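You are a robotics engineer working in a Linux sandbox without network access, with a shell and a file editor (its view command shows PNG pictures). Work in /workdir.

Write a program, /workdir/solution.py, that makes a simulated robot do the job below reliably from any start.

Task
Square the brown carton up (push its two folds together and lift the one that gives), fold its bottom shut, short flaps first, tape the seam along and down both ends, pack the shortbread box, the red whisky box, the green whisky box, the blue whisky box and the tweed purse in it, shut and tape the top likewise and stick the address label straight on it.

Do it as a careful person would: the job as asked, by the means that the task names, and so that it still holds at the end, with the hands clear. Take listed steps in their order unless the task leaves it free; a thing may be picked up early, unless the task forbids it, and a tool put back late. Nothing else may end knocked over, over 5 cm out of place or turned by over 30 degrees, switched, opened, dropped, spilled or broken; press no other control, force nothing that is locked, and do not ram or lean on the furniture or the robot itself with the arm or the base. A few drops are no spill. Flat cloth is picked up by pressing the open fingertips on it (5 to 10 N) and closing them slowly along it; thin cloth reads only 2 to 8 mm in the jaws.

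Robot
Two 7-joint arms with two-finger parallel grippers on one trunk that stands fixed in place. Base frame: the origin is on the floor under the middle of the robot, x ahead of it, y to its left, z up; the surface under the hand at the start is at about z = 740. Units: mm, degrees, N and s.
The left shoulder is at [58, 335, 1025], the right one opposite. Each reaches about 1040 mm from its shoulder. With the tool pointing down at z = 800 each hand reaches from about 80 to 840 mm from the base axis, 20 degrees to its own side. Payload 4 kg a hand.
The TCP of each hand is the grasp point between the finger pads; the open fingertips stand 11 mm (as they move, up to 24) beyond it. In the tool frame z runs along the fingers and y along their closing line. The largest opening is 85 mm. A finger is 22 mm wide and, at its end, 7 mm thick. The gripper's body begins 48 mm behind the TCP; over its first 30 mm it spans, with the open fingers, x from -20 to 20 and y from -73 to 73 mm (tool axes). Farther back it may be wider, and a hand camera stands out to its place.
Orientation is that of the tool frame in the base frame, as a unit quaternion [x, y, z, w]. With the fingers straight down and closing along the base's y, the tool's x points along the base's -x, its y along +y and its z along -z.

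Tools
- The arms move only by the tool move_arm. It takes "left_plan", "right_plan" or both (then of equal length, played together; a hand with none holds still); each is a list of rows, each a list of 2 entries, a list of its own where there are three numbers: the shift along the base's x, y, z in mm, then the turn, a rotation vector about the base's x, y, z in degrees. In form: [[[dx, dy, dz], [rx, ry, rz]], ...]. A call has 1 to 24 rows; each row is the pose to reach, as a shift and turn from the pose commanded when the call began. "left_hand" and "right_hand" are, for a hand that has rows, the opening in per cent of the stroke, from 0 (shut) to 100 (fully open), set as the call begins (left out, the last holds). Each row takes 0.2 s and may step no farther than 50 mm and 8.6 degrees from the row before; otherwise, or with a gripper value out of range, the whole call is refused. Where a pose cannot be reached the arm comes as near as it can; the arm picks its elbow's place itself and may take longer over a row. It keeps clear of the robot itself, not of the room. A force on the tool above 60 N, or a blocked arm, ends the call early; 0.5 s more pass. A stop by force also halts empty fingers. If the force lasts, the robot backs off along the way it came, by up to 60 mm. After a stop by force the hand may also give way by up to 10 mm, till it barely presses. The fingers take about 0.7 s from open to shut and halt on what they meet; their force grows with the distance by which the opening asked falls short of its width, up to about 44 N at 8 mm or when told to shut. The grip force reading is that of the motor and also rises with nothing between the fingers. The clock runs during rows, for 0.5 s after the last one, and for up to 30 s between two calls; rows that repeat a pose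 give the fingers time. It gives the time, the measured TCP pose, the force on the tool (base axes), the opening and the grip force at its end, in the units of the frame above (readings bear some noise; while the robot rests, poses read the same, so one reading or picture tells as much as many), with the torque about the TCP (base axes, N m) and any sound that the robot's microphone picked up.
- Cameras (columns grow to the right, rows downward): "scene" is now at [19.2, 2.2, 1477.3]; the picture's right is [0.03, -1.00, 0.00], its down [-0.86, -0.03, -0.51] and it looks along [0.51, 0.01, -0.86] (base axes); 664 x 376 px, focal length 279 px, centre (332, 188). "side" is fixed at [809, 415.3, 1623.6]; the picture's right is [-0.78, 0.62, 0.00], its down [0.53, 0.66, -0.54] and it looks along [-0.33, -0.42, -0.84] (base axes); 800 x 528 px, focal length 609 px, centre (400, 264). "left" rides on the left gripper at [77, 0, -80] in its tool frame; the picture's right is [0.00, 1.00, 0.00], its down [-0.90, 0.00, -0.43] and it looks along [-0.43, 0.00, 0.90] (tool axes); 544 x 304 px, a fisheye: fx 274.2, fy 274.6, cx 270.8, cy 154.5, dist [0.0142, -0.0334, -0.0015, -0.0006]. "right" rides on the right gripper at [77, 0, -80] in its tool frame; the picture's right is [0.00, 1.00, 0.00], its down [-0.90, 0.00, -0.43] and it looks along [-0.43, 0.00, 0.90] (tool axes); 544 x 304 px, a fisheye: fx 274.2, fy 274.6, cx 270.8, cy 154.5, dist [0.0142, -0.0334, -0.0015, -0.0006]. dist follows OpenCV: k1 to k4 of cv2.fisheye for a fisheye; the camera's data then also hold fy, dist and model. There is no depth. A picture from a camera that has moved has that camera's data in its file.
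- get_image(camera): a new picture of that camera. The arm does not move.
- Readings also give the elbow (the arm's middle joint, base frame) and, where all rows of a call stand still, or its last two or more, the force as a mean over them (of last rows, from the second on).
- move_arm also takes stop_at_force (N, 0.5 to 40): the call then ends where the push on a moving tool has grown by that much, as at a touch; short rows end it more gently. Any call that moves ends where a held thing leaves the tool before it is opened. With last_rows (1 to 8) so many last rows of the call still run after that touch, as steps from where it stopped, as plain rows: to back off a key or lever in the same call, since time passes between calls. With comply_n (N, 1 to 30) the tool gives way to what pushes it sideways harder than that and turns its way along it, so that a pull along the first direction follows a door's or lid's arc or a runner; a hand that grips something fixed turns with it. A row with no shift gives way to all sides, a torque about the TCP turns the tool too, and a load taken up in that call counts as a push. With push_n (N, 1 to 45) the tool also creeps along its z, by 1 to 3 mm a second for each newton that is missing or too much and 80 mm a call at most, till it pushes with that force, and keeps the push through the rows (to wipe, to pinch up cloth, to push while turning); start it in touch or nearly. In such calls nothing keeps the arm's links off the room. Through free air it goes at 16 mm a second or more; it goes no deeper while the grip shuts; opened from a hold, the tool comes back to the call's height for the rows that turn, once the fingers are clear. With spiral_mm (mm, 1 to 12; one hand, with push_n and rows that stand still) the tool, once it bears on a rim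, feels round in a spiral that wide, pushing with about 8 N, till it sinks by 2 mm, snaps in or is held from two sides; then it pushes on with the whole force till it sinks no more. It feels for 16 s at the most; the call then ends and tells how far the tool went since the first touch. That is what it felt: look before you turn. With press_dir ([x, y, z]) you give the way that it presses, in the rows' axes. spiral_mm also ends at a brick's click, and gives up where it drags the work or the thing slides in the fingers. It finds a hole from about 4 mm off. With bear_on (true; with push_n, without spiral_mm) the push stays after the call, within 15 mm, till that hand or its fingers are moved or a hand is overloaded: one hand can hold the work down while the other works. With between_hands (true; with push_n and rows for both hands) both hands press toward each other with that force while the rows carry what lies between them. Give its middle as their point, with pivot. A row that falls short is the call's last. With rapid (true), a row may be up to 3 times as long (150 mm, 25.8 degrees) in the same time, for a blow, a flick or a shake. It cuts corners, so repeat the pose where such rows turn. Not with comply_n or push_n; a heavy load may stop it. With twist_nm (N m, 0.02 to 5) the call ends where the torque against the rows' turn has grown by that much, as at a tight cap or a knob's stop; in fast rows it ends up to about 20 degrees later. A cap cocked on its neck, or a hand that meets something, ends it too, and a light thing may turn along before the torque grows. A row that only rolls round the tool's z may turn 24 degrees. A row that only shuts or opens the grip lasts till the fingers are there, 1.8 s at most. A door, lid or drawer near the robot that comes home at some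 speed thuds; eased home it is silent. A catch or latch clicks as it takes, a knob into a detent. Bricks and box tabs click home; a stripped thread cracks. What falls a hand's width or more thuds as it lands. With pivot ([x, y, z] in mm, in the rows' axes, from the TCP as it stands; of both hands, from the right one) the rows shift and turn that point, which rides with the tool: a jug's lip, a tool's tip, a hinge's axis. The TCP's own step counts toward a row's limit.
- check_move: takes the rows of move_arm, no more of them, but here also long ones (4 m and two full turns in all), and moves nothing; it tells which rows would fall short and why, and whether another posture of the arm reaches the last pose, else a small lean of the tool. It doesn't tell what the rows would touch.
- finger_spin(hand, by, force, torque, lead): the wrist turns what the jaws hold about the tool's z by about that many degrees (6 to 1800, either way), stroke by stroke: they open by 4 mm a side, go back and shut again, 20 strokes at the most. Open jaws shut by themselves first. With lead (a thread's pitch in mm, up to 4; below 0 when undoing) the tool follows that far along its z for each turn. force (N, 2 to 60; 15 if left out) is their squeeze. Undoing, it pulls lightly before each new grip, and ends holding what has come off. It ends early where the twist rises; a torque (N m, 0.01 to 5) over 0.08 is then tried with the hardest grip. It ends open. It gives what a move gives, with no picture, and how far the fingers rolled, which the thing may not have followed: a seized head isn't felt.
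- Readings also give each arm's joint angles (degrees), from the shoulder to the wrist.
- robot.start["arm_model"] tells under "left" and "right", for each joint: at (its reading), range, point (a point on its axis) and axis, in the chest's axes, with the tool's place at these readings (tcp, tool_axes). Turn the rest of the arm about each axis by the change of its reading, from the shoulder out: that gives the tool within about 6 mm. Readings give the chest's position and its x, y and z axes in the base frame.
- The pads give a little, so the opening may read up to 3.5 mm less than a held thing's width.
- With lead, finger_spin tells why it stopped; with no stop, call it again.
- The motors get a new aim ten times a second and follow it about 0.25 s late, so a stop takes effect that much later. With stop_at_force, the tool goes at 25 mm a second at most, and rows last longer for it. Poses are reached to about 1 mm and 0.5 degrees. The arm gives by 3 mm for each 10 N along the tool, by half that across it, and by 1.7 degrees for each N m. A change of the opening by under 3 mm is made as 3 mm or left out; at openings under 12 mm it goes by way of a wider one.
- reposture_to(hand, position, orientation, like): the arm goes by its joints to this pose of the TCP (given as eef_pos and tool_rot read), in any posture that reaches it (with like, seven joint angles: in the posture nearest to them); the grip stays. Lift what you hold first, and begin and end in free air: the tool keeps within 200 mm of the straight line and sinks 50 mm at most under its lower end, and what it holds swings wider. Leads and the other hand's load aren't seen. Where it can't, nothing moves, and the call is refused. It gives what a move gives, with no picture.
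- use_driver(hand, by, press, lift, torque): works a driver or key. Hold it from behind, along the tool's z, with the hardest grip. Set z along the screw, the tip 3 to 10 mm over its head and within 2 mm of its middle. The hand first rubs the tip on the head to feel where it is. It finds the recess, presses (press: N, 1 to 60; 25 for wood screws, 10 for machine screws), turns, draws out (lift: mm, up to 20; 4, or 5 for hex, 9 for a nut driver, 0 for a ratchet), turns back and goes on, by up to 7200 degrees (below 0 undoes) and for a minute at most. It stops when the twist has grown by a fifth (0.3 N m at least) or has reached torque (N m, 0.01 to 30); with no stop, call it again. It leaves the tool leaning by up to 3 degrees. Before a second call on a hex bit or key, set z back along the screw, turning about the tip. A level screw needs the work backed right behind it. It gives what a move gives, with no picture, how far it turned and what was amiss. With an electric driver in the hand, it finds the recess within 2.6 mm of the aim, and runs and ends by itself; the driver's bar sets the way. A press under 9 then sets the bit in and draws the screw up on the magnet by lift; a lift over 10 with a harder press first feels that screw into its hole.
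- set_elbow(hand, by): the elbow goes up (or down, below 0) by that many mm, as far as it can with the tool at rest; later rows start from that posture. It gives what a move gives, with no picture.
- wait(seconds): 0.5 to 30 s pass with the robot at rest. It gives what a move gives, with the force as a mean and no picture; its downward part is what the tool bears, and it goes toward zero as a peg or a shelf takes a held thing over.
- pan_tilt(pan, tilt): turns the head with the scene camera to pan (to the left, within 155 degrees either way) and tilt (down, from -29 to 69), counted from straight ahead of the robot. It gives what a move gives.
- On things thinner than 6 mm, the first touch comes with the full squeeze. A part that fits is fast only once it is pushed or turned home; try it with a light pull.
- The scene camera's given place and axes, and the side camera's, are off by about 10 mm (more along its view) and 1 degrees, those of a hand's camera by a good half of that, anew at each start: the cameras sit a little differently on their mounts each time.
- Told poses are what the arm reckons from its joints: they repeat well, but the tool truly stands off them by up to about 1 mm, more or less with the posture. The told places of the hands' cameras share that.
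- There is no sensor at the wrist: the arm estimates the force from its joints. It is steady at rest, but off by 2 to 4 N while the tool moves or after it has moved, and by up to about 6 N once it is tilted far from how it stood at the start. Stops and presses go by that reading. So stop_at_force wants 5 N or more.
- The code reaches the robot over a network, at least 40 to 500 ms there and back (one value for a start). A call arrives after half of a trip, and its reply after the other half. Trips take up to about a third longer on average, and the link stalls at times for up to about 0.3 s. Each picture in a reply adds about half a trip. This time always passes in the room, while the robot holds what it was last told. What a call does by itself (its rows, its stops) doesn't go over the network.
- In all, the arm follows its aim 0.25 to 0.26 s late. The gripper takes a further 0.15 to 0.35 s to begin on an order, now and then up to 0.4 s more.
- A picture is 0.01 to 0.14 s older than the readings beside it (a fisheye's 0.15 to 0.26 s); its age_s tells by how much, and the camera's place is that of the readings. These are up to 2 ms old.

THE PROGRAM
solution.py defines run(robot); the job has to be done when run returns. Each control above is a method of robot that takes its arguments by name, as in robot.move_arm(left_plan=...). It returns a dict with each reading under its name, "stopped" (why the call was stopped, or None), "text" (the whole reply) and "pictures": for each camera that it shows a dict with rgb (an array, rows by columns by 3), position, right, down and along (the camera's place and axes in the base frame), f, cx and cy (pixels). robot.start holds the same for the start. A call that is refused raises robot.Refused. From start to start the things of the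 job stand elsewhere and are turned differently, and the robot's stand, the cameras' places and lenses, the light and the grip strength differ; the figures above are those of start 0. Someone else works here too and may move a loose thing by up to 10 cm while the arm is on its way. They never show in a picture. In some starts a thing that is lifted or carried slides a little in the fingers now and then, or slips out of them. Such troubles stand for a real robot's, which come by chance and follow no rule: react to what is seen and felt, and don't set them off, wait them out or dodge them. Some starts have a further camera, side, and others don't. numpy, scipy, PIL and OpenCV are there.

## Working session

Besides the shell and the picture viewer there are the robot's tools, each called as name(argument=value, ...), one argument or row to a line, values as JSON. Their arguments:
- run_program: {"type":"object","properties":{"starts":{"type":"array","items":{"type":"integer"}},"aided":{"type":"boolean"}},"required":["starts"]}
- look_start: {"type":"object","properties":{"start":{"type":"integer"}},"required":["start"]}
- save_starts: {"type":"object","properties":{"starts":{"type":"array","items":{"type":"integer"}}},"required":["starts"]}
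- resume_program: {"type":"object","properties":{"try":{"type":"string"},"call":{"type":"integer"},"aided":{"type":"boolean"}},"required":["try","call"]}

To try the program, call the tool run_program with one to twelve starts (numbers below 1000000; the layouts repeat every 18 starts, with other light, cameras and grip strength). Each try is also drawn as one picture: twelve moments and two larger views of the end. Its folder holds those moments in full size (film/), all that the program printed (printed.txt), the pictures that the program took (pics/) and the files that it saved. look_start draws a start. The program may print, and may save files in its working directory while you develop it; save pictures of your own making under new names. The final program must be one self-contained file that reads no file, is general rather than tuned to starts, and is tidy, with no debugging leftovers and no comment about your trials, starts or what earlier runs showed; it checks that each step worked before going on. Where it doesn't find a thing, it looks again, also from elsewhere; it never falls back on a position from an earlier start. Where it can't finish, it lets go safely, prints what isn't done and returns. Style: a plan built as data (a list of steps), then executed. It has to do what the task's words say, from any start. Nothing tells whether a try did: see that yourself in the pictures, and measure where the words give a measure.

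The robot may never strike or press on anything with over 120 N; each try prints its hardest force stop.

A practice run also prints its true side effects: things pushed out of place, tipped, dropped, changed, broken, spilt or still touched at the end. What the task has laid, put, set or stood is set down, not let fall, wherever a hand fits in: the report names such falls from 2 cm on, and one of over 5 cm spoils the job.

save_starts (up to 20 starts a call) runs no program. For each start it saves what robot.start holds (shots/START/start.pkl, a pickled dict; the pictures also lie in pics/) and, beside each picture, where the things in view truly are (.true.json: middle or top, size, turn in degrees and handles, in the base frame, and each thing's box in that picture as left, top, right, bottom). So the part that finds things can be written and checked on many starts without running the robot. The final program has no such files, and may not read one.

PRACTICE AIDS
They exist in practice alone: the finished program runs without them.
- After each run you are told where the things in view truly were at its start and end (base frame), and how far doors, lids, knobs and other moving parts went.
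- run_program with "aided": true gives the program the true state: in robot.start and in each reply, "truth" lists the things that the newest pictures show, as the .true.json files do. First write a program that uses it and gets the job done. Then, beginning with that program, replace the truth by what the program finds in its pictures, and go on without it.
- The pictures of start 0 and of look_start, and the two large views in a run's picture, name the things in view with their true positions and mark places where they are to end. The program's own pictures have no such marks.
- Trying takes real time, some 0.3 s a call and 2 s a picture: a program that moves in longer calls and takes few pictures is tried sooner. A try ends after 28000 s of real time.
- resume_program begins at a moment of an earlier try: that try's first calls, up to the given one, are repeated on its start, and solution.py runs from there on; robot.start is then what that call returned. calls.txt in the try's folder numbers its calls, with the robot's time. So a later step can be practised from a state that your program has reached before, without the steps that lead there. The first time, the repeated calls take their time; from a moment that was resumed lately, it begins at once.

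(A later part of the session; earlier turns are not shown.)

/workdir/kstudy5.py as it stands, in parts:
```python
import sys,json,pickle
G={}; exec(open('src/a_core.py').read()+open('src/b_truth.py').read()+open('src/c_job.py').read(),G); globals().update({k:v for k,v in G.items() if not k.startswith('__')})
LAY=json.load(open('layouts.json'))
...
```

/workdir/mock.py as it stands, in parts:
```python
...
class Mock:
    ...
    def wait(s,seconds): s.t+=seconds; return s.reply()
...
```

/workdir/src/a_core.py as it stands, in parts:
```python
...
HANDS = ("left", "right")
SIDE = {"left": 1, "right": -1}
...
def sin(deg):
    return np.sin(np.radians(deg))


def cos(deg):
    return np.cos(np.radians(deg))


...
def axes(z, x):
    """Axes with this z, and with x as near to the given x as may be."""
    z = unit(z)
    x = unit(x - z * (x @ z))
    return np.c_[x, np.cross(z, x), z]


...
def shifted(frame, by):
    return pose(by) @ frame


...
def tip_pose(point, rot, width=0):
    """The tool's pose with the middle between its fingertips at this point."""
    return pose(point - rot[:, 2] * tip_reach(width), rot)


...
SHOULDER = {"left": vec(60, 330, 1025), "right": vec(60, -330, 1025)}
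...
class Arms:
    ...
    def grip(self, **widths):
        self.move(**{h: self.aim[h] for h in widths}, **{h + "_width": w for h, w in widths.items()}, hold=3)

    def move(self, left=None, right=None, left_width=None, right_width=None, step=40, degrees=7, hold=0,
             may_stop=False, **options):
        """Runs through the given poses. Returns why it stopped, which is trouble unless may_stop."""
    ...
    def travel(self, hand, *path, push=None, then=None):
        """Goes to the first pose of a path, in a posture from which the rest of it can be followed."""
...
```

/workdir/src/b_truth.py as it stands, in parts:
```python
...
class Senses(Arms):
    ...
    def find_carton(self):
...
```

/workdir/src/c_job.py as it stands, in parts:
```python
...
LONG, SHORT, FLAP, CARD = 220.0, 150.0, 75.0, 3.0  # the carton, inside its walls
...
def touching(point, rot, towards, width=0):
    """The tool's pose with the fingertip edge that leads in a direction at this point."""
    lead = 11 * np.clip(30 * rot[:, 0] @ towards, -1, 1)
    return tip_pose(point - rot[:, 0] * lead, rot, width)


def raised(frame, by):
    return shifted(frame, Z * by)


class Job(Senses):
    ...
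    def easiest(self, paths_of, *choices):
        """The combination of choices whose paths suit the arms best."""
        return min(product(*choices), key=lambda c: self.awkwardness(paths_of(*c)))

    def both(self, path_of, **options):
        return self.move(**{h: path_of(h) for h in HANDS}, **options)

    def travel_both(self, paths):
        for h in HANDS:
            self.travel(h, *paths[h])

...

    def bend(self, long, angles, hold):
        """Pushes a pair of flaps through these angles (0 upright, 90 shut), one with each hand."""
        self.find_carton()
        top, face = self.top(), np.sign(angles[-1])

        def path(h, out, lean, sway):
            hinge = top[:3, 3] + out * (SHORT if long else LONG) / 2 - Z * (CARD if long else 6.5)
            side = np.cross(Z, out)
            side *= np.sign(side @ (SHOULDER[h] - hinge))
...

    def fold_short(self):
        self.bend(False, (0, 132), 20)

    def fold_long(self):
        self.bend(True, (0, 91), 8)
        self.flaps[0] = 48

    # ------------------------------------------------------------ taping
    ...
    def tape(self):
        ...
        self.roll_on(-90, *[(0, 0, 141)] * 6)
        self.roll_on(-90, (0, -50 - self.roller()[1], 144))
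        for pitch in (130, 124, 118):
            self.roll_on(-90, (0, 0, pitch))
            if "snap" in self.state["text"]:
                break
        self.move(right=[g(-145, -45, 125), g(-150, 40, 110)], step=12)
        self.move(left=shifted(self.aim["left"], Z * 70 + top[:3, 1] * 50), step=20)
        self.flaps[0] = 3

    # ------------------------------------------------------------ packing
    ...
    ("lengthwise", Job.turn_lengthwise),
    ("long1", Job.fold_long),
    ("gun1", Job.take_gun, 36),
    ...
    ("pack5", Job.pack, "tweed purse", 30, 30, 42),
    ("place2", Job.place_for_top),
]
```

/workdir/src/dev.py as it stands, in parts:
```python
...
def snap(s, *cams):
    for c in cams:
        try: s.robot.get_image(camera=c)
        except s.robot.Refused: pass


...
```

```bash
cd /workdir && cat src/b_truth.py src/dev.py mk.py && cat mock.py && cat camu.py crop.py mont.py lg.sh
```

```text
import json
MOCK = False


class Senses(Arms):
    def __init__(self, robot):
        super().__init__(robot)
        self.obstacles = self.all_blocks
        self.flaps = [75, 75]
        self.carton = None

    def thing(self, name):
        return [t for t in self.robot.start["truth"] if t["name"] == name]

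    def survey(self):
        lays = json.load(open('/workdir/layouts.json'))
        c = self.thing("shortbread box")[0]
        lay = min(lays.values(), key=lambda l: min([norm(vec(*t['centre']) - c['centre']) for t in l['truth'] if t['name'] == c['name']]))
        self.room = np.array(lay['room'])
        get = lambda n: [t for t in lay['truth'] if t['name'] == n]
        c = get("brown carton")[0]
        self.flat = flat_pose(*c["centre"][:2], c["yaw"])
        self.spot = at(self.room, (np.clip(470 - self.room[0, 3], 135, 205), 10, 0))
        g = get("red tape gun")
        g = flat_pose(*g[0]["centre"][:2], g[0]["yaw"]) if g else self.room @ pose((212, -283, 0))
        self.things = dict(zip(GOODS, get("shortbread box") + (get("whisky box") * 3)[:3] + get("tweed purse")))
        self.gun = g @ pose((142, -51, 29))

    def find_carton(self):
        c = [t for t in self.state.get("truth", []) if t["name"] == "brown carton"]
        if not c or MOCK: return
        c = c[0]
        old = self.carton
        new = pose(old[:3, 3], turn(Z, wrap(c["yaw"] - yaw_of(old), 180)) @ old[:3, :3]) if abs(old[2, 0]) < 0.5 else old.copy()
        n = new[:3, 1] * np.sign(new[:3, 1] @ (old[:3, 3] - c["centre"]))
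        new[:2, 3] = (c["centre"] + n * 76.5)[:2]
        print('carton off', (new - old)[:2, 3], round(wrap(c["yaw"] - yaw_of(old), 180), 1))
        self.carton = new

    def find_thing(self, name):
        if not hasattr(self, "things"):
            l = json.load(open('/workdir/layouts.json'))['0']['truth']; get = lambda n: [t for t in l if t['name'] == n]
            self.things = dict(zip(GOODS, get("shortbread box") + get("whisky box") + get("tweed purse")))
        t = self.things[name]
        for c in self.state.get("truth", []):
            if c["name"] == t["name"] and norm(vec(*c["centre"]) - t["centre"]) < 30:
                t = c
        return flat_pose(*t["centre"][:2], t["yaw"])


import json, pickle, os, traceback
np.set_printoptions(precision=1, suppress=True, linewidth=170)
CFG = json.load(open('/workdir/dev.json'))


class Counting:
    def __init__(s, robot, n): s.r, s.n, s.start, s.Refused = robot, n, robot.start, robot.Refused
    def __getattr__(s, k):
        def call(**kw):
            r = getattr(s.r, k)(**kw)
            s.n += 1
            return r
        return call


def tr(reply):
    out = []
    for t in reply.get('truth', []):
        n = t['name']
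        if CFG.get('goods') and n[:3] in ('sho', 'whi', 'twe') and t['centre'][2] > 700 and 'conn' not in n: out.append(f"{n[0]}{t['centre']}y{t['yaw']:.0f}t{t['tilt']}")
        if not (n.startswith('brown carton') or 'tape' in n): continue
        n = n.replace('brown carton', 'C').replace(' flap', '').replace('bottom', 'b').replace('top', 't')
        if 'now' in t:
            if n[-1] in CFG.get('flaps', 'b') or 'wall' in n: out.append(f"{n[2].upper()}{n[-1] if 'wall' not in n else 'w'}{t['now']:.0f}")
        elif n == 'C': out.append(f"C{t['centre']}y{t['yaw']:.0f}t{t['tilt']}")
        elif n == 'C inside': pass
        elif 'gun' in n: out.append(f"G{t['centre']}y{t['yaw']:.0f}t{t['tilt']}") if CFG.get('gun') else None
        else: out.append(str(t))
    return ' '.join(sorted(out)).replace('.0', '').replace(', ', ',')


def ints(v): return ','.join(str(int(round(x))) for x in v)


def report(s):
    l = s.state
    ex = [t.split('; the commanded')[0] for t in l['text'].split('\n') if t and not t.startswith(('time', 'left_', 'right_', 'chest', 'head', 'stops so')) and 'joints allow' not in t]
    line = f"{s.robot.n} " + ' '.join(f"{h[0]}{ints(l[h + '_eef_pos'])} F{ints(l[h + '_ft_force'])} w{l[h + '_grip_width']:.0f}" for h in HANDS) + ' ' + tr(l)
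    LOG.write(line + ' ' + str(ex or '') + ' q ' + ints(s.joints('left')) + ' ' + ints(s.joints('right')) + '\n'); LOG.flush()
    if ex and CFG.get('loud', 1): print(s.robot.n, [e[:110] for e in ex])


def snap(s, *cams):
    for c in cams:
        try: s.robot.get_image(camera=c)
        except s.robot.Refused: pass


Arms.report = report
Arms.snap = snap
_rate = Arms.rate
def rate(s, hand, path, push=None, q=None):
    q, c = _rate(s, hand, path, push, q)
    QUIET or LOG.write(f'  rate {hand} {c[0]:.0f}\n')
    return q, c
Arms.rate = rate
_easiest = Job.easiest
def easiest(s, paths_of, *choices):
    global QUIET
    QUIET = True
    r = sorted((round(s.awkwardness(paths_of(*c))), c) for c in product(*choices))
    QUIET = False
    LOG.write('  easiest ' + ' '.join(f"{a}:{np.round(c).astype(int).tolist()}".replace(' ', '') for a, c in r[:9]) + '\n')
    return r[0][1]
Job.easiest = easiest
QUIET = False
SKIP = ('robot', 'state', 'obstacles', 'random')


def run(robot):
    global LOG
    LOG = open('log.txt', 'w', buffering=1)
    job = Job(Counting(robot, CFG.get('call', 0)))
    names = [p[0] for p in PLAN]
    first = 0
    if CFG.get('state'):
        job.__dict__.update(pickle.load(open(CFG['state'], 'rb')))
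        first = names.index(CFG['from'])
    if CFG.get('pre'): exec(open(CFG['pre']).read(), {**globals(), 'job': job})
    for name, f, *args in PLAN[first:]:
        pickle.dump({k: v for k, v in job.__dict__.items() if k not in SKIP}, open(f'st_{name}.pkl', 'wb'))
        print(f'== {name} from call {job.robot.n} t={job.state["time"]:.1f}'); LOG.write(f'== {name} {job.robot.n}\n')
        if name == CFG.get('stop'): break
        try: f(job, *args)
        except Trouble as e:
            print('TROUBLE', e, [f.lineno for f in traceback.extract_tb(e.__traceback__)]); job.snap('side'); break
        if CFG.get('snap'): job.snap(*CFG['snap'])
    else:
        pickle.dump({k: v for k, v in job.__dict__.items() if k not in SKIP}, open('st_END.pkl', 'wb'))
        print(f'== END call {job.robot.n} t={job.state["time"]:.1f}'); LOG.write(f'== END {job.robot.n}\n')
# mk.py [run:step[>from]] [stop=name] [k=json...]: builds solution.py for development
import sys,json,glob,re,os
cfg={'snap':['side']}
open('/workdir/solution.py','w').write('def run(robot): print("BUILD FAILED")\n')
for a in sys.argv[1:]:
    if '=' in a:
        k,v=a.split('=',1)
        try: cfg[k]=json.loads(v)
        except Exception: cfg[k]=v
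    else:
        run,step=a.split(':'); step,_,frm=step.partition('>'); d=glob.glob(f'/workdir/runs/{int(run):03d}_*')[0]
        cfg['state']=f'{d}/st_{step}.pkl'; cfg['from']=frm or step
        cfg['call']=int(re.search(rf'== {step} (?:from )?call (\d+)',open(d+'/printed.txt').read()).group(1))
        m=re.search(rf'== {step} (?:from )?call \d+ t=([\d.]+)',open(d+'/printed.txt').read())
        if m:
            C=[l.split() for l in open(d+'/calls.txt') if l[0].isdigit()]
            cfg['call']=int(min(C,key=lambda c:(abs(float(c[1])-float(m.group(1))),abs(int(c[0])-cfg['call'])))[0])
        print('resume',os.path.basename(d),cfg['call'])
json.dump(cfg,open('/workdir/dev.json','w'))
src=['a_core','b_truth' if cfg.get('truth',1) else 'b_vision','c_job','dev']
open('/workdir/solution.py','w').write(''.join(open(f'/workdir/src/{f}.py').read() for f in src))
compile(open('/workdir/solution.py').read(),'solution.py','exec')
# mock.py [layouts...] : kinematic dry run of solution.py (dev build with truth)
import sys,json,pickle,os,io,contextlib,time
os.makedirs('/tmp/mock',exist_ok=True); os.chdir('/tmp/mock')
G={}; exec(compile(open('/workdir/solution.py').read(),'solution.py','exec'),G); globals().update({k:v for k,v in G.items() if not k.startswith('__')})
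LAY=json.load(open('/workdir/layouts.json'))
class Mock:
    class Refused(Exception): pass
    def __init__(s,k):
        s.start=pickle.load(open(f'/workdir/shots/{k}/start.pkl','rb')); s.start['truth']=LAY[str(k)]['truth']
        s.q={h:vec(*s.start[h+'_joint angles']) for h in HANDS}; s.w={h:85 for h in HANDS}; s.t=0; s.job=None; s.worst={}; s.step=''
        s.cmd={h:tool_at(h,s.q[h]) for h in HANDS}; s.start.update(s.reply())
    def reply(s,stopped=None):
        r={'stopped':stopped,'text':'','time':s.t,'pictures':{}}
        for h in HANDS:
            T=tool_at(h,s.q[h]); r.update({h+'_eef_pos':T[:3,3].tolist(),h+'_tool_rot':Rotation.from_matrix(T[:3,:3]).as_quat().tolist(),h+'_joint angles':s.q[h].tolist(),h+'_ft_force':[0,0,0],h+'_torque':[0,0,0],h+'_grip_width':s.w[h]})
        return r
    def note(s,tracks):
        n=max(len(t) for t in tracks.values()); T={h:tracks.get(h,np.repeat(s.q[h][None],n,0)) for h in HANDS}
        B={h:arm_balls(h,T[h],s.job.load[h]) for h in HANDS}; w=s.worst.setdefault(s.step,{})
        def put(k,v): w[k]=min(w.get(k,1e9),v)
        put('arms',(norm(B['left'][0][:,:,None]-B['right'][0][:,None])-B['left'][1][:,None]-B['right'][1]).min())
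        for h in tracks:
            put('J'+h[0],joint_margin(T[h]).min()); put('room'+h[0],(distance_to(s.job.tall_blocks()+OWN_BODY,B[h][0])-B[h][1]).min())
            put('tab'+h[0],(B[h][0][:,:,2]-B[h][1]-TABLE)[:,np.r_[:10,12:len(HAND_BALLS)+10]].min())
    def move_arm(s,**kw):
        tr={}; miss=0
        for h in HANDS:
            if kw.get(h+'_hand') is not None: s.w[h]=max(kw[h+'_hand']*0.85,MOCKW.get(h,0))
            if h+'_plan' not in kw: continue
            rows=[pose(s.cmd[h][:3,3]+d,Rotation.from_rotvec(np.radians(r)).as_matrix()@s.cmd[h][:3,:3]) for d,r in kw[h+'_plan']]
            tr[h],m=follow(h,s.q[h],rows); s.q[h]=tr[h][-1]; s.cmd[h]=rows[-1]; miss=max(miss,m)
        s.t+=0.5+0.2*len(rows); s.note(tr); return s.reply('short' if miss>10 else None)
    def reposture_to(s,hand,position,orientation,like):
        q=vec(*like); s.note({hand:np.linspace(s.q[hand],q,20)}); s.t+=np.abs(q-s.q[hand]).max()/12; s.q[hand]=q; s.cmd[hand]=tool_at(hand,q); return s.reply()
    def wait(s,seconds): s.t+=seconds; return s.reply()
    def get_image(s,camera): return s.reply()
    def pan_tilt(s,**k): return s.reply()
MOCKW={}
G['LOG']=open('log.txt','w'); G['MOCK']=True
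VERB='-v' in sys.argv; only=[a[1:] for a in sys.argv if a[0]=='+']
for k in [int(a) for a in sys.argv[1:] if a.isdigit()] or [0,1,2,3,5,6,9,10,11,12,13,15,16,17]:
    m=Mock(k); job=Job(Counting(m,0)); m.job=job; out=''; t0=time.process_time()
    for name,f,*args in PLAN:
        m.step=name; G['LOG'].write(f'== {name}\n')
        try: f(job,*args)
        except Trouble as e: out+=f' {name}: TROUBLE {e} {[f.lineno for f in traceback.extract_tb(e.__traceback__)][1:]}'; break
    for name,w in m.worst.items():
        bad={a:round(v) for a,v in w.items() if VERB and (not only or name in only) or v<{'J':5,'r':12,'a':5,'t':10}[a[0]]}
        if bad: out+=f' {name}{bad}'.replace("'",'').replace(': ','=').replace(',','')
    print(k,f't={m.t:.0f} cpu={time.process_time()-t0:.0f}',out,flush=True)
import numpy as np, json, cv2
from PIL import Image
def load(png):
    c=json.load(open(png[:-4]+'.json')); c['rgb']=np.array(Image.open(png).convert('RGB'))
    for k in ('position','right','down','along'): c[k]=np.array(c[k],float)
    return c
def proj(c,P):
    d=np.asarray(P,float)-c['position']; x=d@c['right']; y=d@c['down']; z=d@c['along']
    if 'dist' in c:
        r=np.hypot(x,y)+1e-9; t=np.arctan2(r,z); k=c['dist']; td=t*(1+k[0]*t**2+k[1]*t**4+k[2]*t**6+k[3]*t**8)
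        td=np.where(t>1.4,10,td)
        return np.stack([c['cx']+c['f']*td*x/r,c['cy']+c['fy']*td*y/r],-1)
    z=np.maximum(z,1e-3)
    return np.stack([c['cx']+c['f']*x/z,c['cy']+c['f']*y/z],-1)
def ray(c,uv):
    uv=np.asarray(uv,float); x=(uv[...,0]-c['cx'])/c['f']; y=(uv[...,1]-c['cy'])/c.get('fy',c['f'])
    if 'dist' in c:
        td=np.hypot(x,y)+1e-9; t=td.copy(); k=c['dist']
        for _ in range(20): t=td/(1+k[0]*t**2+k[1]*t**4+k[2]*t**6+k[3]*t**8)
        d=np.stack([np.sin(t)*x/td,np.sin(t)*y/td,np.cos(t)],-1)
    else: d=np.stack([x,y,np.ones_like(x)],-1)
    d=d@np.stack([c['right'],c['down'],c['along']]); return d/np.linalg.norm(d,axis=-1,keepdims=True)
def onz(c,uv,z):
    d=ray(c,uv); return c['position']+d*((z-c['position'][2])/d[...,2])[...,None]
def plane(c,o,u,v,ur,vr,s,grid=0):
    # image columns along u, rows along v
    o,u,v=[np.array(a,float) for a in (o,u,v)]
    U,V=np.meshgrid(np.arange(ur[0],ur[1],1/s),np.arange(vr[0],vr[1],1/s))
    m=proj(c,o+U[...,None]*u+V[...,None]*v).astype(np.float32)
    im=cv2.remap(c['rgb'],m[...,0],m[...,1],cv2.INTER_CUBIC)
    if grid:
        for g in range(int(np.ceil(ur[0]/grid))*grid,int(ur[1]),grid):
            x=int((g-ur[0])*s); im[:,x]=im[:,x]//2+np.array([0,120,120],np.uint8); cv2.putText(im,str(g),(x+2,12),0,0.4,(255,255,0))
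        for g in range(int(np.ceil(vr[0]/grid))*grid,int(vr[1]),grid):
            y=int((g-vr[0])*s); im[y]=im[y]//2+np.array([0,120,120],np.uint8); cv2.putText(im,str(g),(2,y-2),0,0.4,(255,255,0))
    return im
def gam(im,g=0.6): return (255*(im/255.)**g).astype(np.uint8)
def save(f,im): Image.fromarray(im).save(f)
import sys
from PIL import Image, ImageDraw
import numpy as np, os
# crop.py out cols scale x0 y0 x1 y1 files...
out,cols,sc=sys.argv[1],int(sys.argv[2]),float(sys.argv[3]); box=tuple(map(int,sys.argv[4:8])); fs=sys.argv[8:]
w,h=int((box[2]-box[0])*sc),int((box[3]-box[1])*sc)
W=Image.new('RGB',(w*cols,h*((len(fs)+cols-1)//cols)))
for k,f in enumerate(fs):
    i=Image.open(f).convert('RGB').crop(box).resize((w,h),Image.LANCZOS)
    i=Image.fromarray((255*(np.array(i)/255.)**0.65).astype('uint8'))
    ImageDraw.Draw(i).text((3,3),os.path.basename(f),fill=(255,255,0)); W.paste(i,((k%cols)*w,(k//cols)*h))
W.save(out)
import sys,glob,os
from PIL import Image, ImageDraw
# mont.py out cols scale files...
out,cols,sc=sys.argv[1],int(sys.argv[2]),float(sys.argv[3]); fs=sys.argv[4:]
ims=[Image.open(f).convert('RGB') for f in fs]
w=int(max(i.width for i in ims)*sc); h=int(max(i.height for i in ims)*sc)
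W=Image.new('RGB',(w*cols,h*((len(ims)+cols-1)//cols)))
for k,(f,i) in enumerate(zip(fs,ims)):
    i=i.resize((int(i.width*sc),int(i.height*sc)),Image.LANCZOS)
    ImageDraw.Draw(i).text((3,3),os.path.basename(f),fill=(255,255,0))
    W.paste(i,((k%cols)*w,(k//cols)*h))
W.save(out)
#!/bin/bash
# lg.sh run from_call to_call [width]
awk -v a=$2 -v b=$3 '$1>=a && $1<=b && $1 ~ /^[0-9]+$/' runs/$(printf %03d $1)_*/log.txt | sed 's/ q .*//' | cut -c1-${4:-170}
```

```bash
cd /workdir && ls runs/041_start0 runs/041_start0/pics | head -100; ls shots/0 shots/0/pics; cat runs/041_start0/printed.txt | cut -c1-200 | tail -40
```

```text
runs/041_start0:
calls.txt
film
film.png
log.txt
pics
printed.txt
solution.py
st_END.pkl
st_back1.pkl
st_pack1.pkl
st_pack2.pkl
st_pack3.pkl
st_pack4.pkl
st_pack5.pkl
st_place2.pkl
st_spread.pkl
st_upright.pkl

runs/041_start0/pics:
179_side.json
179_side.png
189_side.json
189_side.png
190_scene.json
190_scene.png
221_side.json
221_side.png
222_scene.json
222_scene.png
233_side.json
233_side.png
234_scene.json
234_scene.png
245_side.json
245_side.png
249_side.json
249_side.png
250_scene.json
250_scene.png
259_side.json
259_side.png
265_side.json
265_side.png
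266_scene.json
266_scene.png
274_side.json
274_side.png
278_side.json
278_side.png
279_scene.json
279_scene.png
288_side.json
288_side.png
293_side.json
293_side.png
294_scene.json
294_scene.png
303_side.json
303_side.png
308_side.json
308_side.png
309_scene.json
309_scene.png
334_side.json
334_side.png
335_scene.json
335_scene.png
shots/0:
pics
start.pkl

shots/0/pics:
000_left.json
000_left.png
000_left.true.json
000_right.json
000_right.png
000_right.true.json
000_scene.json
000_scene.png
000_scene.true.json
000_side.json
000_side.png
000_side.true.json
== back1 from call 137 t=386.6
== upright from call 146 t=401.8
carton off [-0.7  5.2] 1.0
carton off [-2.4  0.8] 46.6
== spread from call 176 t=470.6
carton off [-2.3  0.6] -0.0
== pack1 from call 187 t=504.0
carton off [0.3 6.2] 1.0
198 ['stopped in row 10 (left hand): the force on the tool changed by as much as was asked']
== pack2 from call 202 t=540.7
carton off [0. 0.] 0.0
213 ['stopped in row 4 (left hand): the force on the tool changed by as much as was asked']
== pack3 from call 217 t=574.1
carton off [0. 0.] 0.0
226 ['stopped in row 10 (left hand): the force on the tool changed by as much as was asked']
== pack4 from call 230 t=603.4
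carton off [0. 0.] 0.0
240 ['stopped in row 11 (left hand): the force on the tool changed by as much as was asked']
== pack5 from call 244 t=636.0
carton off [0. 0.] 0.0
254 ['stopped in row 11 (left hand): the force on the tool changed by as much as was asked']
== place2 from call 258 t=670.1
carton off [0. 0.] 0.0
carton off [0.3 1.3] 0.0
== END call 283 t=722.0
```

```bash
cd /workdir && P=runs/041_start0/pics; python mont.py v/m.png 2 0.95 $P/179_side.png $P/189_side.png $P/221_side.png $P/233_side.png $P/308_side.png $P/334_side.png
```

```text
(no output)
```

View /workdir/v/m.png

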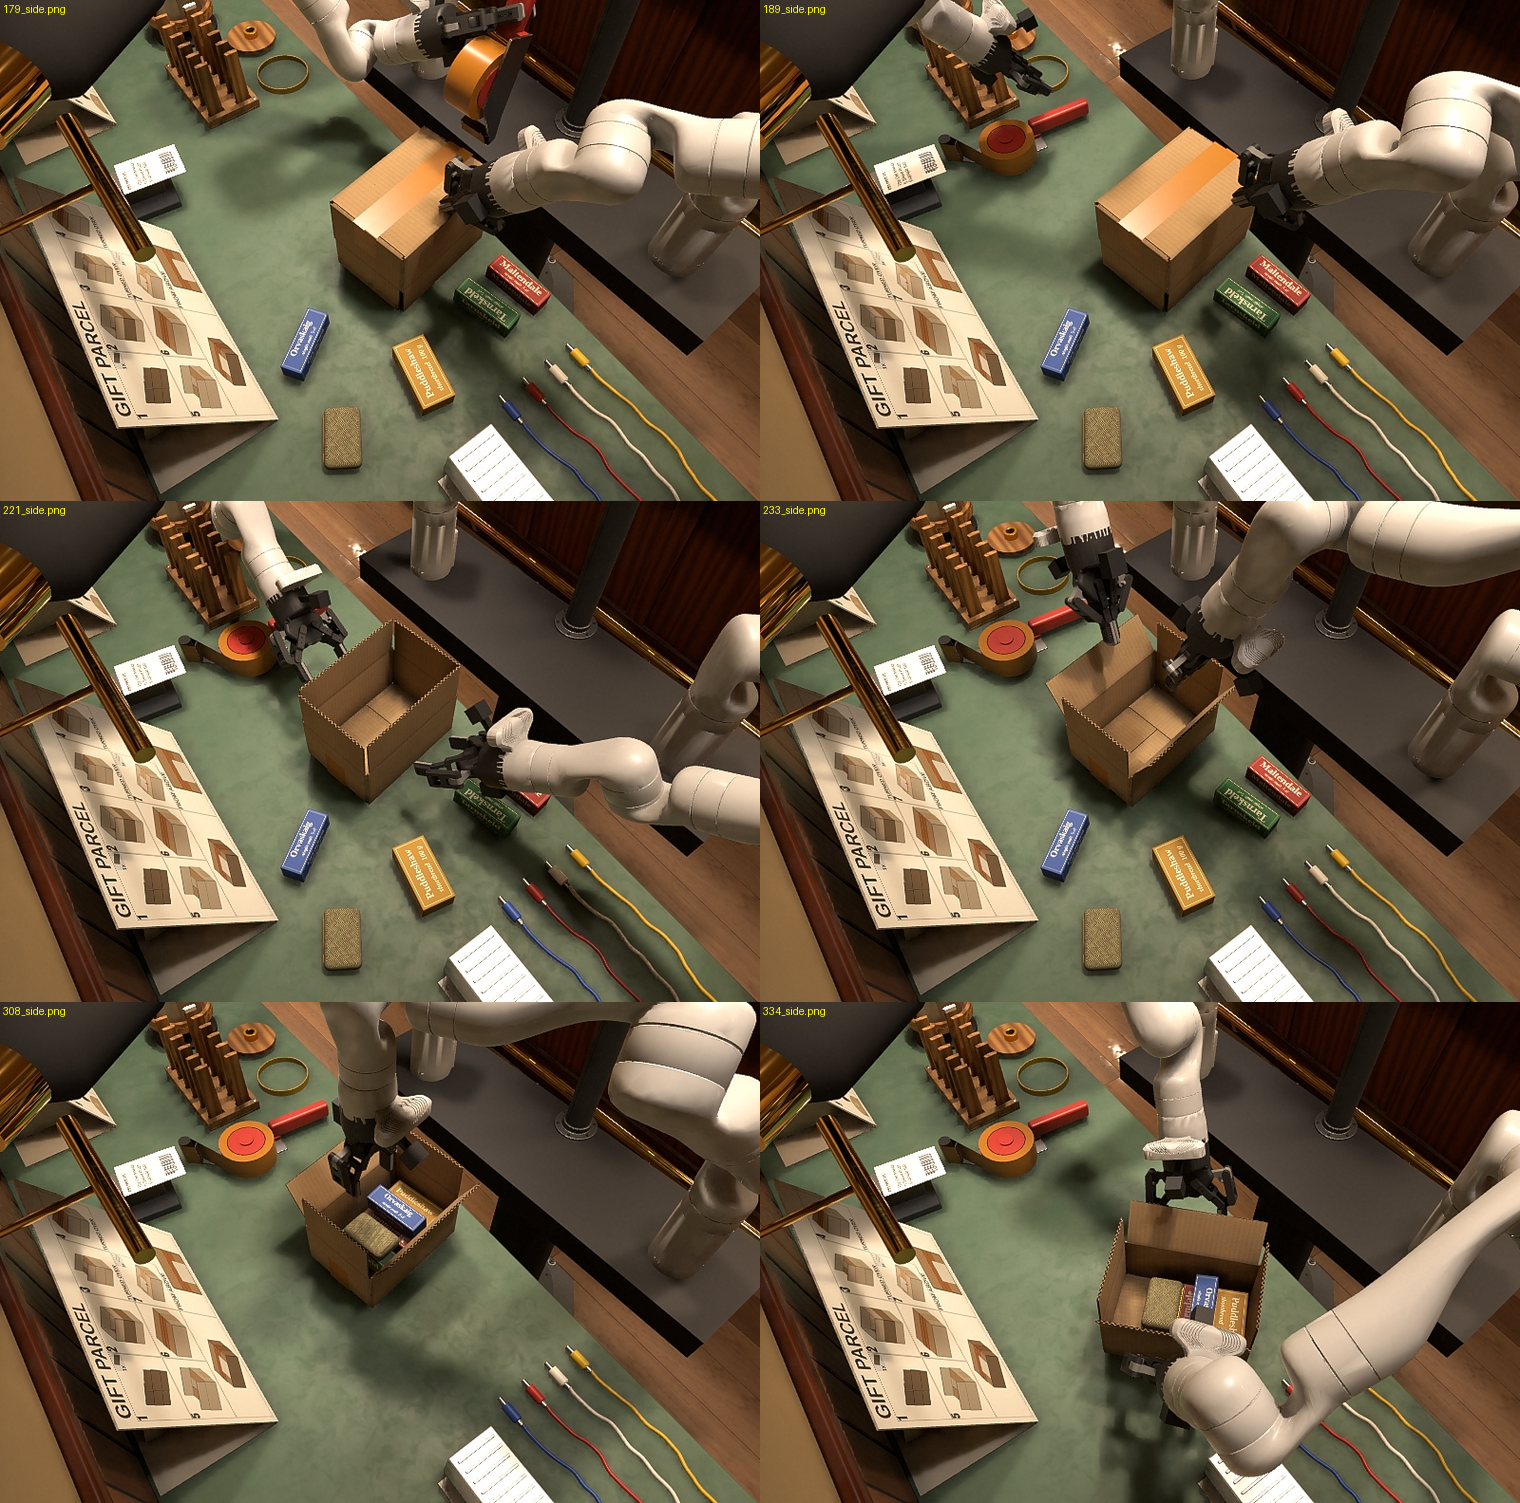

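```bash
cd /workdir && P=runs/041_start0/pics; python crop.py v/m.png 2 3 280 100 530 340 $P/189_side.png $P/221_side.png; python crop.py v/m2.png 3 2 200 80 460 330 $P/190_scene.png $P/222_scene.png $P/335_scene.png
```

```text
(no output)
```

View /workdir/v/m.png

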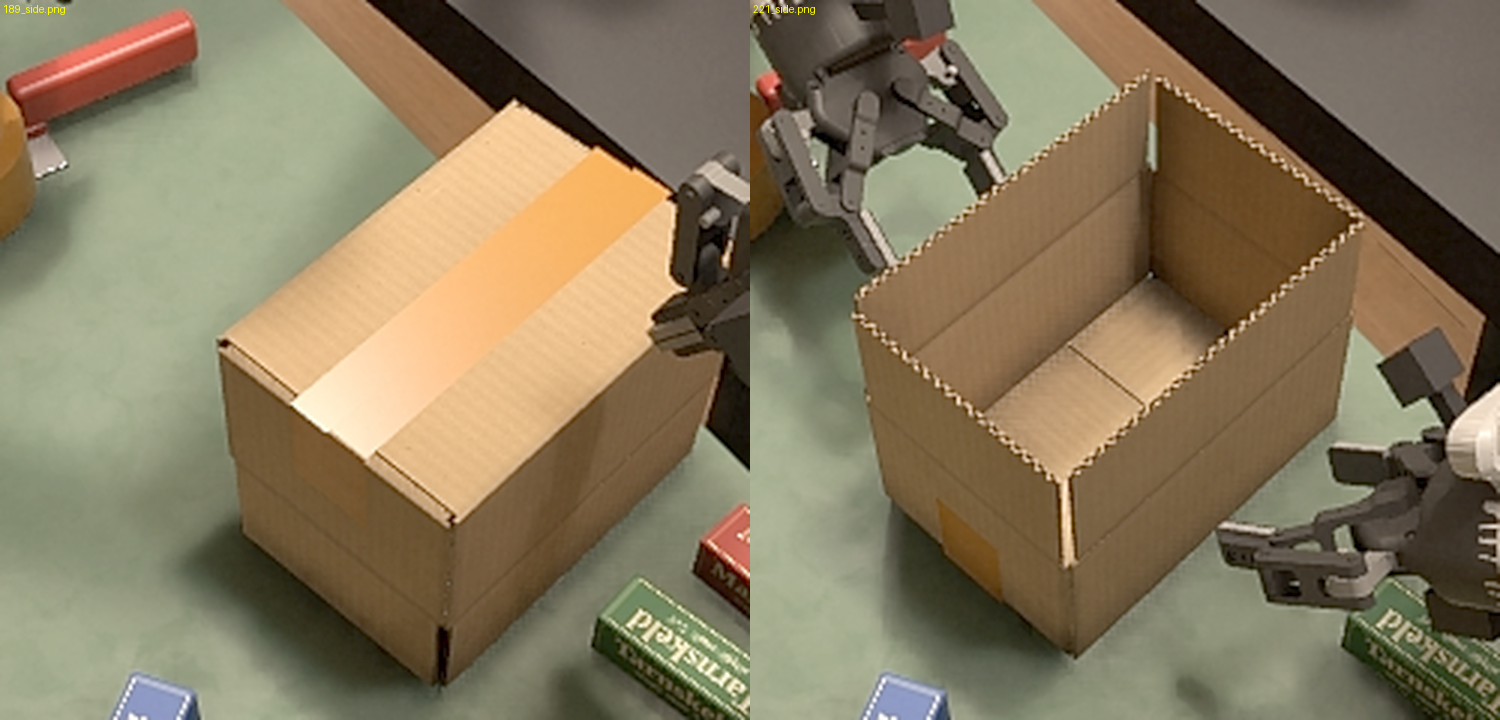

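View /workdir/v/m2.png

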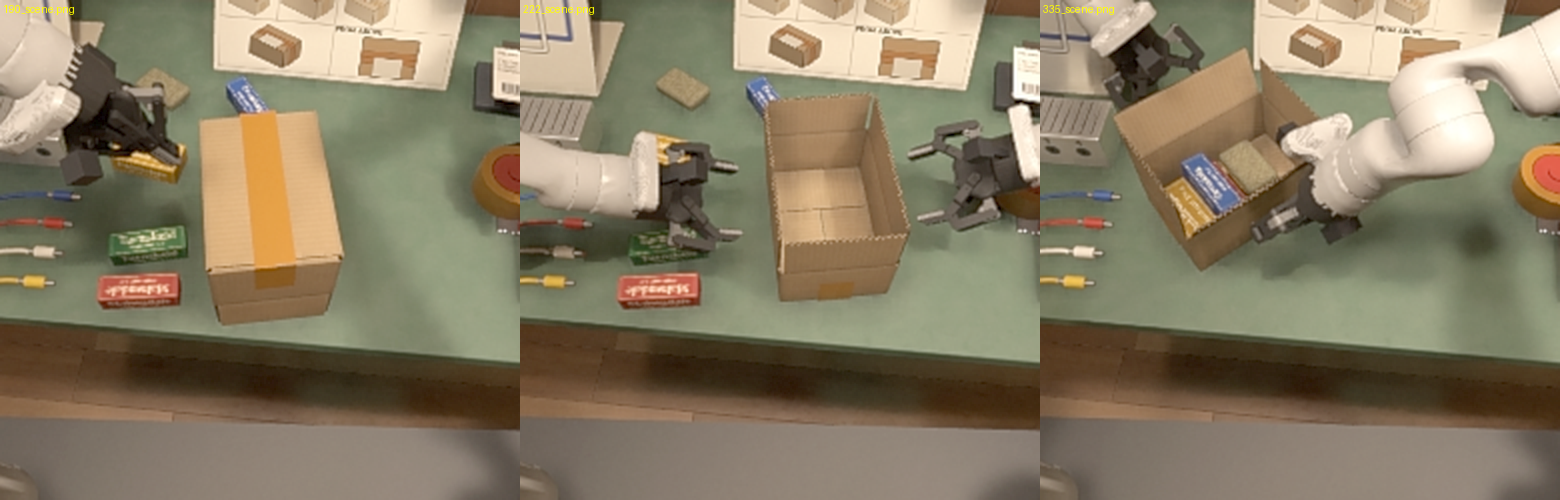

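```bash
cd /workdir
python - <<'E'
s=open('src/c_job.py').read()
old=s[s.index('    def bend(self'):s.index('    def fold_short')]
new='''    def flap_path(self, h, long, out, lean, sway, angles, lever=52):
        """Poses that take shut fingers to a flap (2), push it through angles (13) and leave it (6).

        A flap stands upright at 0 degrees and is shut at 90."""
        top, face = self.top(), np.sign(angles[-1])
        hinge = top[:3, 3] + out * (SHORT if long else LONG) / 2 - Z * (CARD if long else 6.5)
        side = np.cross(Z, out)
        side *= np.sign(side @ (SHOULDER[h] - hinge))
        rot = axes(-out * sin(lean) - side * sin(sway) - Z * cos(lean), out)

        def on_flap(angle):
            along, normal = Z * cos(angle) - out * sin(angle), face * (out * cos(angle) + Z * sin(angle))
            bulk = 11 * abs(rot[:, 0] @ normal) + 7 * abs(rot[:, 1] @ normal)
            return tip_pose(hinge + along * lever + normal * (CARD * (face > 0) + bulk), rot)

        ready = shifted(on_flap(0), face * out * (20 + FLAP * abs(sin(angles[0]))))
        back = [on_flap(t) for t in np.linspace(angles[-1], angles[-1] - face * 65, 5)]
        return [raised(ready, 97 - lever), ready, *[on_flap(t) for t in np.linspace(0, angles[-1], 13)],
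                *back, raised(back[-1], top[2, 3] + 125 - back[-1][2, 3])]

    def bend(self, long, angles, hold):
        """Pushes a pair of flaps through these angles, one with each hand."""
        self.find_carton()
        top = self.top()

        def paths(sign, lean_left, lean_right, sway):
            return {h: self.flap_path(h, long, top[:3, int(long)] * sign * SIDE[h], lean, sway, angles)
                    for h, lean in zip(HANDS, (lean_left, lean_right))}

        sideways = top[1, int(long)]
        if abs(sideways) > 0.7:
            rows = paths(*self.easiest(paths, [np.sign(sideways)], (20, 30), (20, 30), (0, 12)))
        else:
            rows = paths(*self.easiest(paths, (1, -1), (0, 12, 24), (0, 12, 24), (0, 12)))
        self.grip(left=0, right=0)
        self.travel_both(rows)
        self.both(lambda h: rows[h][1:15], step=15)
        if angles[-1] > 100:
            self.both(lambda h: self.aim[h], hold=8, push_n=13, press_dir=[0, 0, -1])
        self.wait(hold)
        self.both(lambda h: rows[h][15:], step=20)

    def trap_short(self):
        """Folds the short flaps over the goods; the left hand holds both down till a long flap lies on them."""
        self.find_carton()
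        top = self.top()
        a, b = (top[:3, k] * np.sign(top[1, k]) for k in (0, 1))
        rot = axes(-Z * cos(8) - b * sin(8), b)

        def span(angle, back=0):
            lever = np.interp(angle, (40, 95), (52, 67.5))
            pad = a * (LONG / 2 - lever * sin(angle) + CARD * cos(angle)) + Z * (lever * cos(angle) - 4)
            return touching(top[:3, 3] + pad + a * (back - 42.5) + b * 25, rot, -Z, 85)

        def with_right(long, out, angles, lever):
            def paths(*slant):
                return {"right": self.flap_path("right", long, out, *slant, angles, lever)}
            return paths(*self.easiest(paths, (28, 36), (0, 12)))["right"]

        short, long = with_right(False, -a, (0, 98), 38), with_right(True, -b, (-30, 88), 45)
        left = [raised(span(0, 20), 45), span(0, 20), *[span(t) for t in np.linspace(0, 95, 13)]]
        self.grip(left=85, right=0)
        self.travel_both({"left": left, "right": short})
        self.move(right=short[1:15], step=15)
        self.move(left=left[1:], step=15)
        self.snap("side")
        self.move(right=short[15:], step=20)
        self.travel("right", *long)
        self.move(right=long[1:12], step=15)
        self.snap("side")
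        self.move(left=raised(left[-1], 130), step=20)
        self.move(right=long[12:15], step=15)
        self.wait(6)
        self.move(right=long[15:], step=20)

'''
s=s.replace(old,new)
s=s.replace('''    def fold_long(self):
        self.bend(True, (0, 91), 8)
        self.flaps[0] = 48
''','''    def fold_long(self, start):
        self.bend(True, (start, 91), 8)
        self.flaps[int(self.carton[2, 2] > 0)] = 48
''').replace('("long1", Job.fold_long),','("long1", Job.fold_long, 0),').replace('        self.flaps[0] = 3\n','        self.flaps[int(self.carton[2, 2] > 0)] = 3\n')
s=s.replace('''    ("place2", Job.place_for_top),
''','''    ("place2", Job.place_for_top),
    ("short2", Job.trap_short),
    ("long2", Job.fold_long, -30),
''')
open('src/c_job.py','w').write(s)
E
python mk.py '41:END>short2' flaps=t && python mock.py -v +short2 +long2 0 | cut -c1-600; grep -A8 '== short2' /tmp/mock/log.txt | cut -c1-200 | head -12; grep easiest /tmp/mock/log.txt | tail -3
```

```text
resume 041_start0 284
90 [126. -50.] [0. 0. 0.] [0, 0, 0] 0.0
90 [126.  -2.] [0. 0. 0.] [0, 0, 0] 0.0
0 [108.  18.] [0. 0. 0.] [0, 0, 0] 0.0
0 [-5. 18.] [0. 0. 0.] [0, 0, 0] 0.0
0 [-108.   18.] [0. 0. 0.] [0, 0, 0] 0.0
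-90 [-127.   -8.] [0. 0. 0.] [0, 0, 0] 0.0
-90 [-127.  -50.] [0. 0. 0.] [0, 0, 0] 0.0
-90 [-127.  -50.] [0. 0. 0.] [0, 0, 0] 0.0
-90 [-127.  -50.] [0. 0. 0.] [0, 0, 0] 0.0
-90 [-127.  -50.] [0. 0. 0.] [0, 0, 0] 0.0
0 t=773 cpu=13  gun1{roomr=-46} ready1{roomr=-27} tape1{arms=-17} back1{roomr=-47} upright{roomr=7} pack5{rooml=-9} short2{arms=-1 Jl=29 rooml=25 tabl=118 Jr=16 roomr=10 tabr=118} long2{arms=18 Jl=31 rooml=141 tabl=149 Jr=28 roomr=112 tabr=146}
== short2
  easiest 86:[28,0] 420:[36,0] 896:[28,12] 2535:[36,12]
  easiest 0:[28,12] 4:[28,0] 18:[36,0] 20:[36,12]
247 l602,220,848 F0,0,0 w85 r401,47,848 F0,0,0 w0   q -20,56,-37,70,3,68,137 -4,50,-68,119,85,33,-80
  rate left 1
248 l825,127,1113 F0,0,0 w85 r401,47,848 F0,0,0 w0   q -27,49,-55,80,-55,8,121 -4,50,-68,119,85,33,-80
249 l607,249,1007 F0,0,0 w85 r401,47,848 F0,0,0 w0   q -35,40,-77,92,-126,-65,101 -4,50,-68,119,85,33,-80
250 l455,213,952 F0,0,0 w85 r401,47,848 F0,0,0 w0   q -32,42,-76,96,-146,-76,90 -4,50,-68,119,85,33,-80
  rate right 86
  easiest 86:[28,0] 420:[36,0] 896:[28,12] 2535:[36,12]
  easiest 0:[28,12] 4:[28,0] 18:[36,0] 20:[36,12]
  easiest 2:[1,12,24,12] 2:[1,24,24,12] 6:[1,24,12,12] 43:[1,24,24,0] 69:[1,12,12,12] 120:[1,0,24,12] 131:[1,24,0,12] 144:[1,12,24,0] 182:[1,24,12,0]
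```

```bash
cd /workdir && sed -i 's/self.easiest(paths, (28, 36), (0, 12)))\["right"\]/self.easiest(paths, (22, 28), (0, 12)))["right"]/' src/c_job.py && python mk.py '41:END>short2' flaps=t
```

```text
resume 041_start0 284
```

resume_program(
  try="041_start0",
  call=284,
  aided=true,
)

```text
start 0: the program ran to its end; ended at 810 s after 30 calls; force stops 0; side effects: none; picture: runs/042_start0/film.png
truly, at the start (base frame, mm): brown carton middle [483.0, -17.0, 742.0], turned -86.0 degrees; shortbread box middle [566.0, 215.0, 758.0], turned -105.0 degrees; brown carton inside top [439.0, -21.0, 818.0], turned -86.0 degrees; whisky box middle [333.0, 197.0, 758.0], turned 94.0 degrees; whisky box middle [403.0, 183.0, 758.0], turned -85.0 degrees; whisky box middle [678.0, 57.0, 758.0], turned -149.0 degrees; tweed purse middle [722.0, 212.0, 752.0], turned 54.0 degrees; address label middle [710.0, -386.0, 815.0], turned -101.0 degrees; brown carton back bottom flap middle [406.0, -173.0, 751.0], turned to 0.0 degrees (shut 90.0, open 0.0); brown carton back wall middle [495.0, -167.0, 751.0], turned to 178.0 degrees (shut 90.0, open 0.0); blue connector middle [495.0, 341.0, 748.0], turned 176.0 degrees; red connector middle [445.0, 344.0, 748.0], turned 176.0 degrees; white connector middle [395.0, 347.0, 748.0], turned 176.0 degrees; brown carton back top flap middle [583.0, -160.0, 751.0], turned to 0.0 degrees (shut 90.0, open 0.0); yellow connector middle [348.0, 350.0, 748.0], turned 176.0 degrees; red tape gun middle [486.0, -361.0, 769.0], turned -9.0 degrees
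truly, at the end (base frame, mm): brown carton middle [591.0, 250.0, 792.0], turned -51.0 degrees; shortbread box middle [480.0, 262.0, 765.0], turned 41.0 degrees; brown carton inside top [532.0, 202.0, 748.0], turned -51.0 degrees; whisky box middle [522.0, 214.0, 761.0], turned -140.0 degrees; whisky box middle [557.0, 172.0, 765.0], turned -140.0 degrees; whisky box middle [508.0, 228.0, 799.0], turned 40.0 degrees; address label middle [710.0, -386.0, 815.0], turned -101.0 degrees; brown carton front top flap middle [570.0, 233.0, 869.0], turned to 46.9 degrees (shut 90.0, open 0.0); brown carton back top flap middle [493.0, 173.0, 868.0], turned to 48.6 degrees (shut 90.0, open 0.0); brown carton left top flap middle [460.0, 289.0, 877.0], turned to 0.7 degrees (shut 90.0, open 0.0); brown carton right top flap middle [604.0, 113.0, 877.0], turned to -5.9 degrees (shut 90.0, open 0.0); brown carton back wall middle [471.0, 155.0, 792.0], turned to 89.1 degrees (shut 90.0, open 0.0); brown carton right wall middle [602.0, 116.0, 792.0], turned to 90.9 degrees (shut 90.0, open 0.0); brown carton left wall middle [460.0, 289.0, 792.0], turned to 90.9 degrees (shut 90.0, open 0.0); brown carton back bottom flap middle [500.0, 179.0, 742.0], turned to 90.0 degrees (shut 90.0, open 0.0); brown carton front bottom flap middle [562.0, 226.0, 742.0], turned to 90.0 degrees (shut 90.0, open 0.0)
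truly, parts that move: brown carton back bottom flap turns from 90 (shut) to 0 (open) degrees: 0 at the start, 0 to 90.3 on the way, 90 at the end; brown carton back wall turns from 90 (shut) to 0 (open) degrees: 178 at the start, 89.1 to 178 on the way, 89.1 at the end; brown carton back top flap turns from 90 (shut) to 0 (open) degrees: 0 at the start, -27.5 to 83.9 on the way, 48.6 at the end; brown carton front bottom flap turns from 90 (shut) to 0 (open) degrees: 90.3 at the start, 90 to 90.3 on the way, 90 at the end; brown carton right bottom flap turns from 90 (shut) to 0 (open) degrees: 90.1 at the start, 89.7 to 90.1 on the way, 89.7 at the end; brown carton left bottom flap turns from 90 (shut) to 0 (open) degrees: 90 at the start, 89.8 to 90 on the way, 89.8 at the end; brown carton right wall turns from 90 (shut) to 0 (open) degrees: 90.9 at the start, 90.9 to 90.9 on the way, 90.9 at the end; brown carton left wall turns from 90 (shut) to 0 (open) degrees: 90.9 at the start, 90.9 to 90.9 on the way, 90.9 at the end
== short2 from call 284 t=722.0
carton off [1.8 2.1] -1.0
== long2 from call 307 t=786.4
carton off [28. 66.] 0.0
== END call 314 t=809.8
```

```bash
cd /workdir && ./lg.sh 42 284 314 200; ls runs/042_start0/pics; P=runs/042_start0/pics; python crop.py v/m.png 2 1.6 250 80 700 480 $P/*_side.png
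```

```text
285 l602,220,849 F0,-1,-1 w85 r400,47,847 F1,-1,1 w0 Bw89 C[563,184,792]y-51t90 Ft-20 Lt1 Lw91 Rt0 
286 l780,96,1118 F0,-1,-4 w85 r400,47,847 F1,0,0 w0 Bw89 C[563,184,792]y-51t90 Lt1 Lw91 Rt0 Rw91 
287 l780,180,1226 F2,1,-1 w85 r400,47,847 F1,-1,0 w0 Bw89 C[563,184,792]y-51t90 Lt1 Lw91 Rt0 Rw91 
288 l458,216,953 F1,0,0 w85 r400,47,847 F1,-1,0 w0 Bw89 C[563,184,792]y-51t90 Ft-20 Lt1 Lw91 Rt0 Rw91 
289 l459,216,953 F0,1,0 w85 r284,12,852 F1,1,-1 w0 Bw89 C[563,184,792]y-51t90 Ft-20 Lt1 Lw91 Rt0 
290 l459,216,953 F0,2,-1 w85 r602,-281,865 F2,1,-2 w0 Bw89 C[563,184,792]y-51t90 Ft-20 Lt1 Lw91 Rt0 
291 l458,216,953 F-1,1,-1 w85 r596,80,1139 F1,1,0 w0 Bw89 C[563,184,792]y-51t90 Ft-20 Lt1 Lw91 Rt0 
292 l459,216,953 F-1,1,-1 w85 r599,18,959 F1,-1,1 w0 Bw89 C[563,184,792]y-51t90 Ft-20 Lt1 Lw91 Rt0 Rw91 
293 l459,216,953 F-1,1,-1 w85 r555,73,866 F3,-2,2 w0 Bw89 C[531,224,792]y-50t90 Ft-20 Lt1 Lw91 Rt2 Rw91 
294 l516,147,850 F-3,4,3 w85 r556,72,864 F2,-2,1 w0 Bw89 C[531,224,792]y-50t90 Ft-20 Rt-17 Rw91 
296 l516,146,849 F-2,3,2 w85 r571,53,972 F-1,1,0 w0 Bt-28 Bw89 C[532,223,792]y-51t90 Ft-20 Rt-17 Rw91 
297 l516,146,849 F-2,3,2 w85 r397,-22,963 F1,1,2 w0 Bt-28 Bw89 C[533,223,792]y-51t90 Ft-20 Rt-16 Rw91 
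298 l516,146,849 F-2,4,2 w85 r523,-80,988 F2,-1,0 w0 Bt-28 Bw89 C[533,223,792]y-51t90 Ft-20 Rt-16 Rw91 
299 l516,146,849 F-2,4,2 w85 r589,13,1020 F1,-1,1 w0 Bt-28 Bw89 C[534,223,792]y-51t90 Ft-20 Rt-16 Rw91 
300 l516,146,849 F-2,4,2 w85 r387,36,962 F2,-1,0 w0 Bt-28 Bw89 C[534,223,792]y-51t90 Ft-20 Rt-16 Rw91 
301 l516,145,849 F-1,1,1 w85 r471,104,888 F0,-1,1 w0 Bt-18 Bw89 C[590,249,792]y-51t90 Ft-20 Rt-6 Rw91 
303 l516,145,978 F0,1,-1 w85 r471,104,888 F0,-1,1 w0 Bt-18 Bw89 C[590,249,792]y-51t90 Ft-20 Lt1 Rt-6 Rw91 
304 l516,145,978 F0,1,-1 w85 r476,108,875 F-1,0,2 w0 Bt-17 Bw89 C[591,250,792]y-51t90 Ft-20 Lt1 Rt-6 Rw91 
306 l517,145,978 F1,1,-1 w85 r447,84,972 F1,-2,0 w0 Bt-25 Bw89 C[591,250,792]y-51t90 Ft-20 Lt1 Rt-6 Rw91 
308 l517,145,978 F1,1,-1 w0 r446,84,972 F1,-2,0 w0 Bt-25 Bw89 C[591,250,792]y-51t90 Ft-20 Lt1 Rt-6 Rw91 
309 l646,300,963 F-1,0,0 w0 r446,84,972 F1,-2,0 w0 Bt-25 Bw89 C[591,250,792]y-51t90 Ft-20 Lt1 Lw91 Rt-6 Rw91 
310 l646,301,963 F-1,0,0 w0 r414,101,963 F3,0,2 w0 Bt-25 Bw89 C[591,250,792]y-51t90 Ft-20 Lt1 Lw91 Rt-6 
311 l551,224,877 F3,3,6 w0 r509,178,876 F-3,-3,8 w0 Bt83 Bw89 C[591,250,792]y-51t90 Ft80 Lt1 Rt-6 Rw91 
313 l581,248,972 F1,3,-2 w0 r479,153,971 F0,2,0 w0 Bt49 Bw89 C[591,250,792]y-51t90 Ft47 Lt1 Lw91 Rt-6 Rw91 
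349_side.json
349_side.png
356_side.json
356_side.png
362_side.json
362_side.png
369_side.json
369_side.png
```

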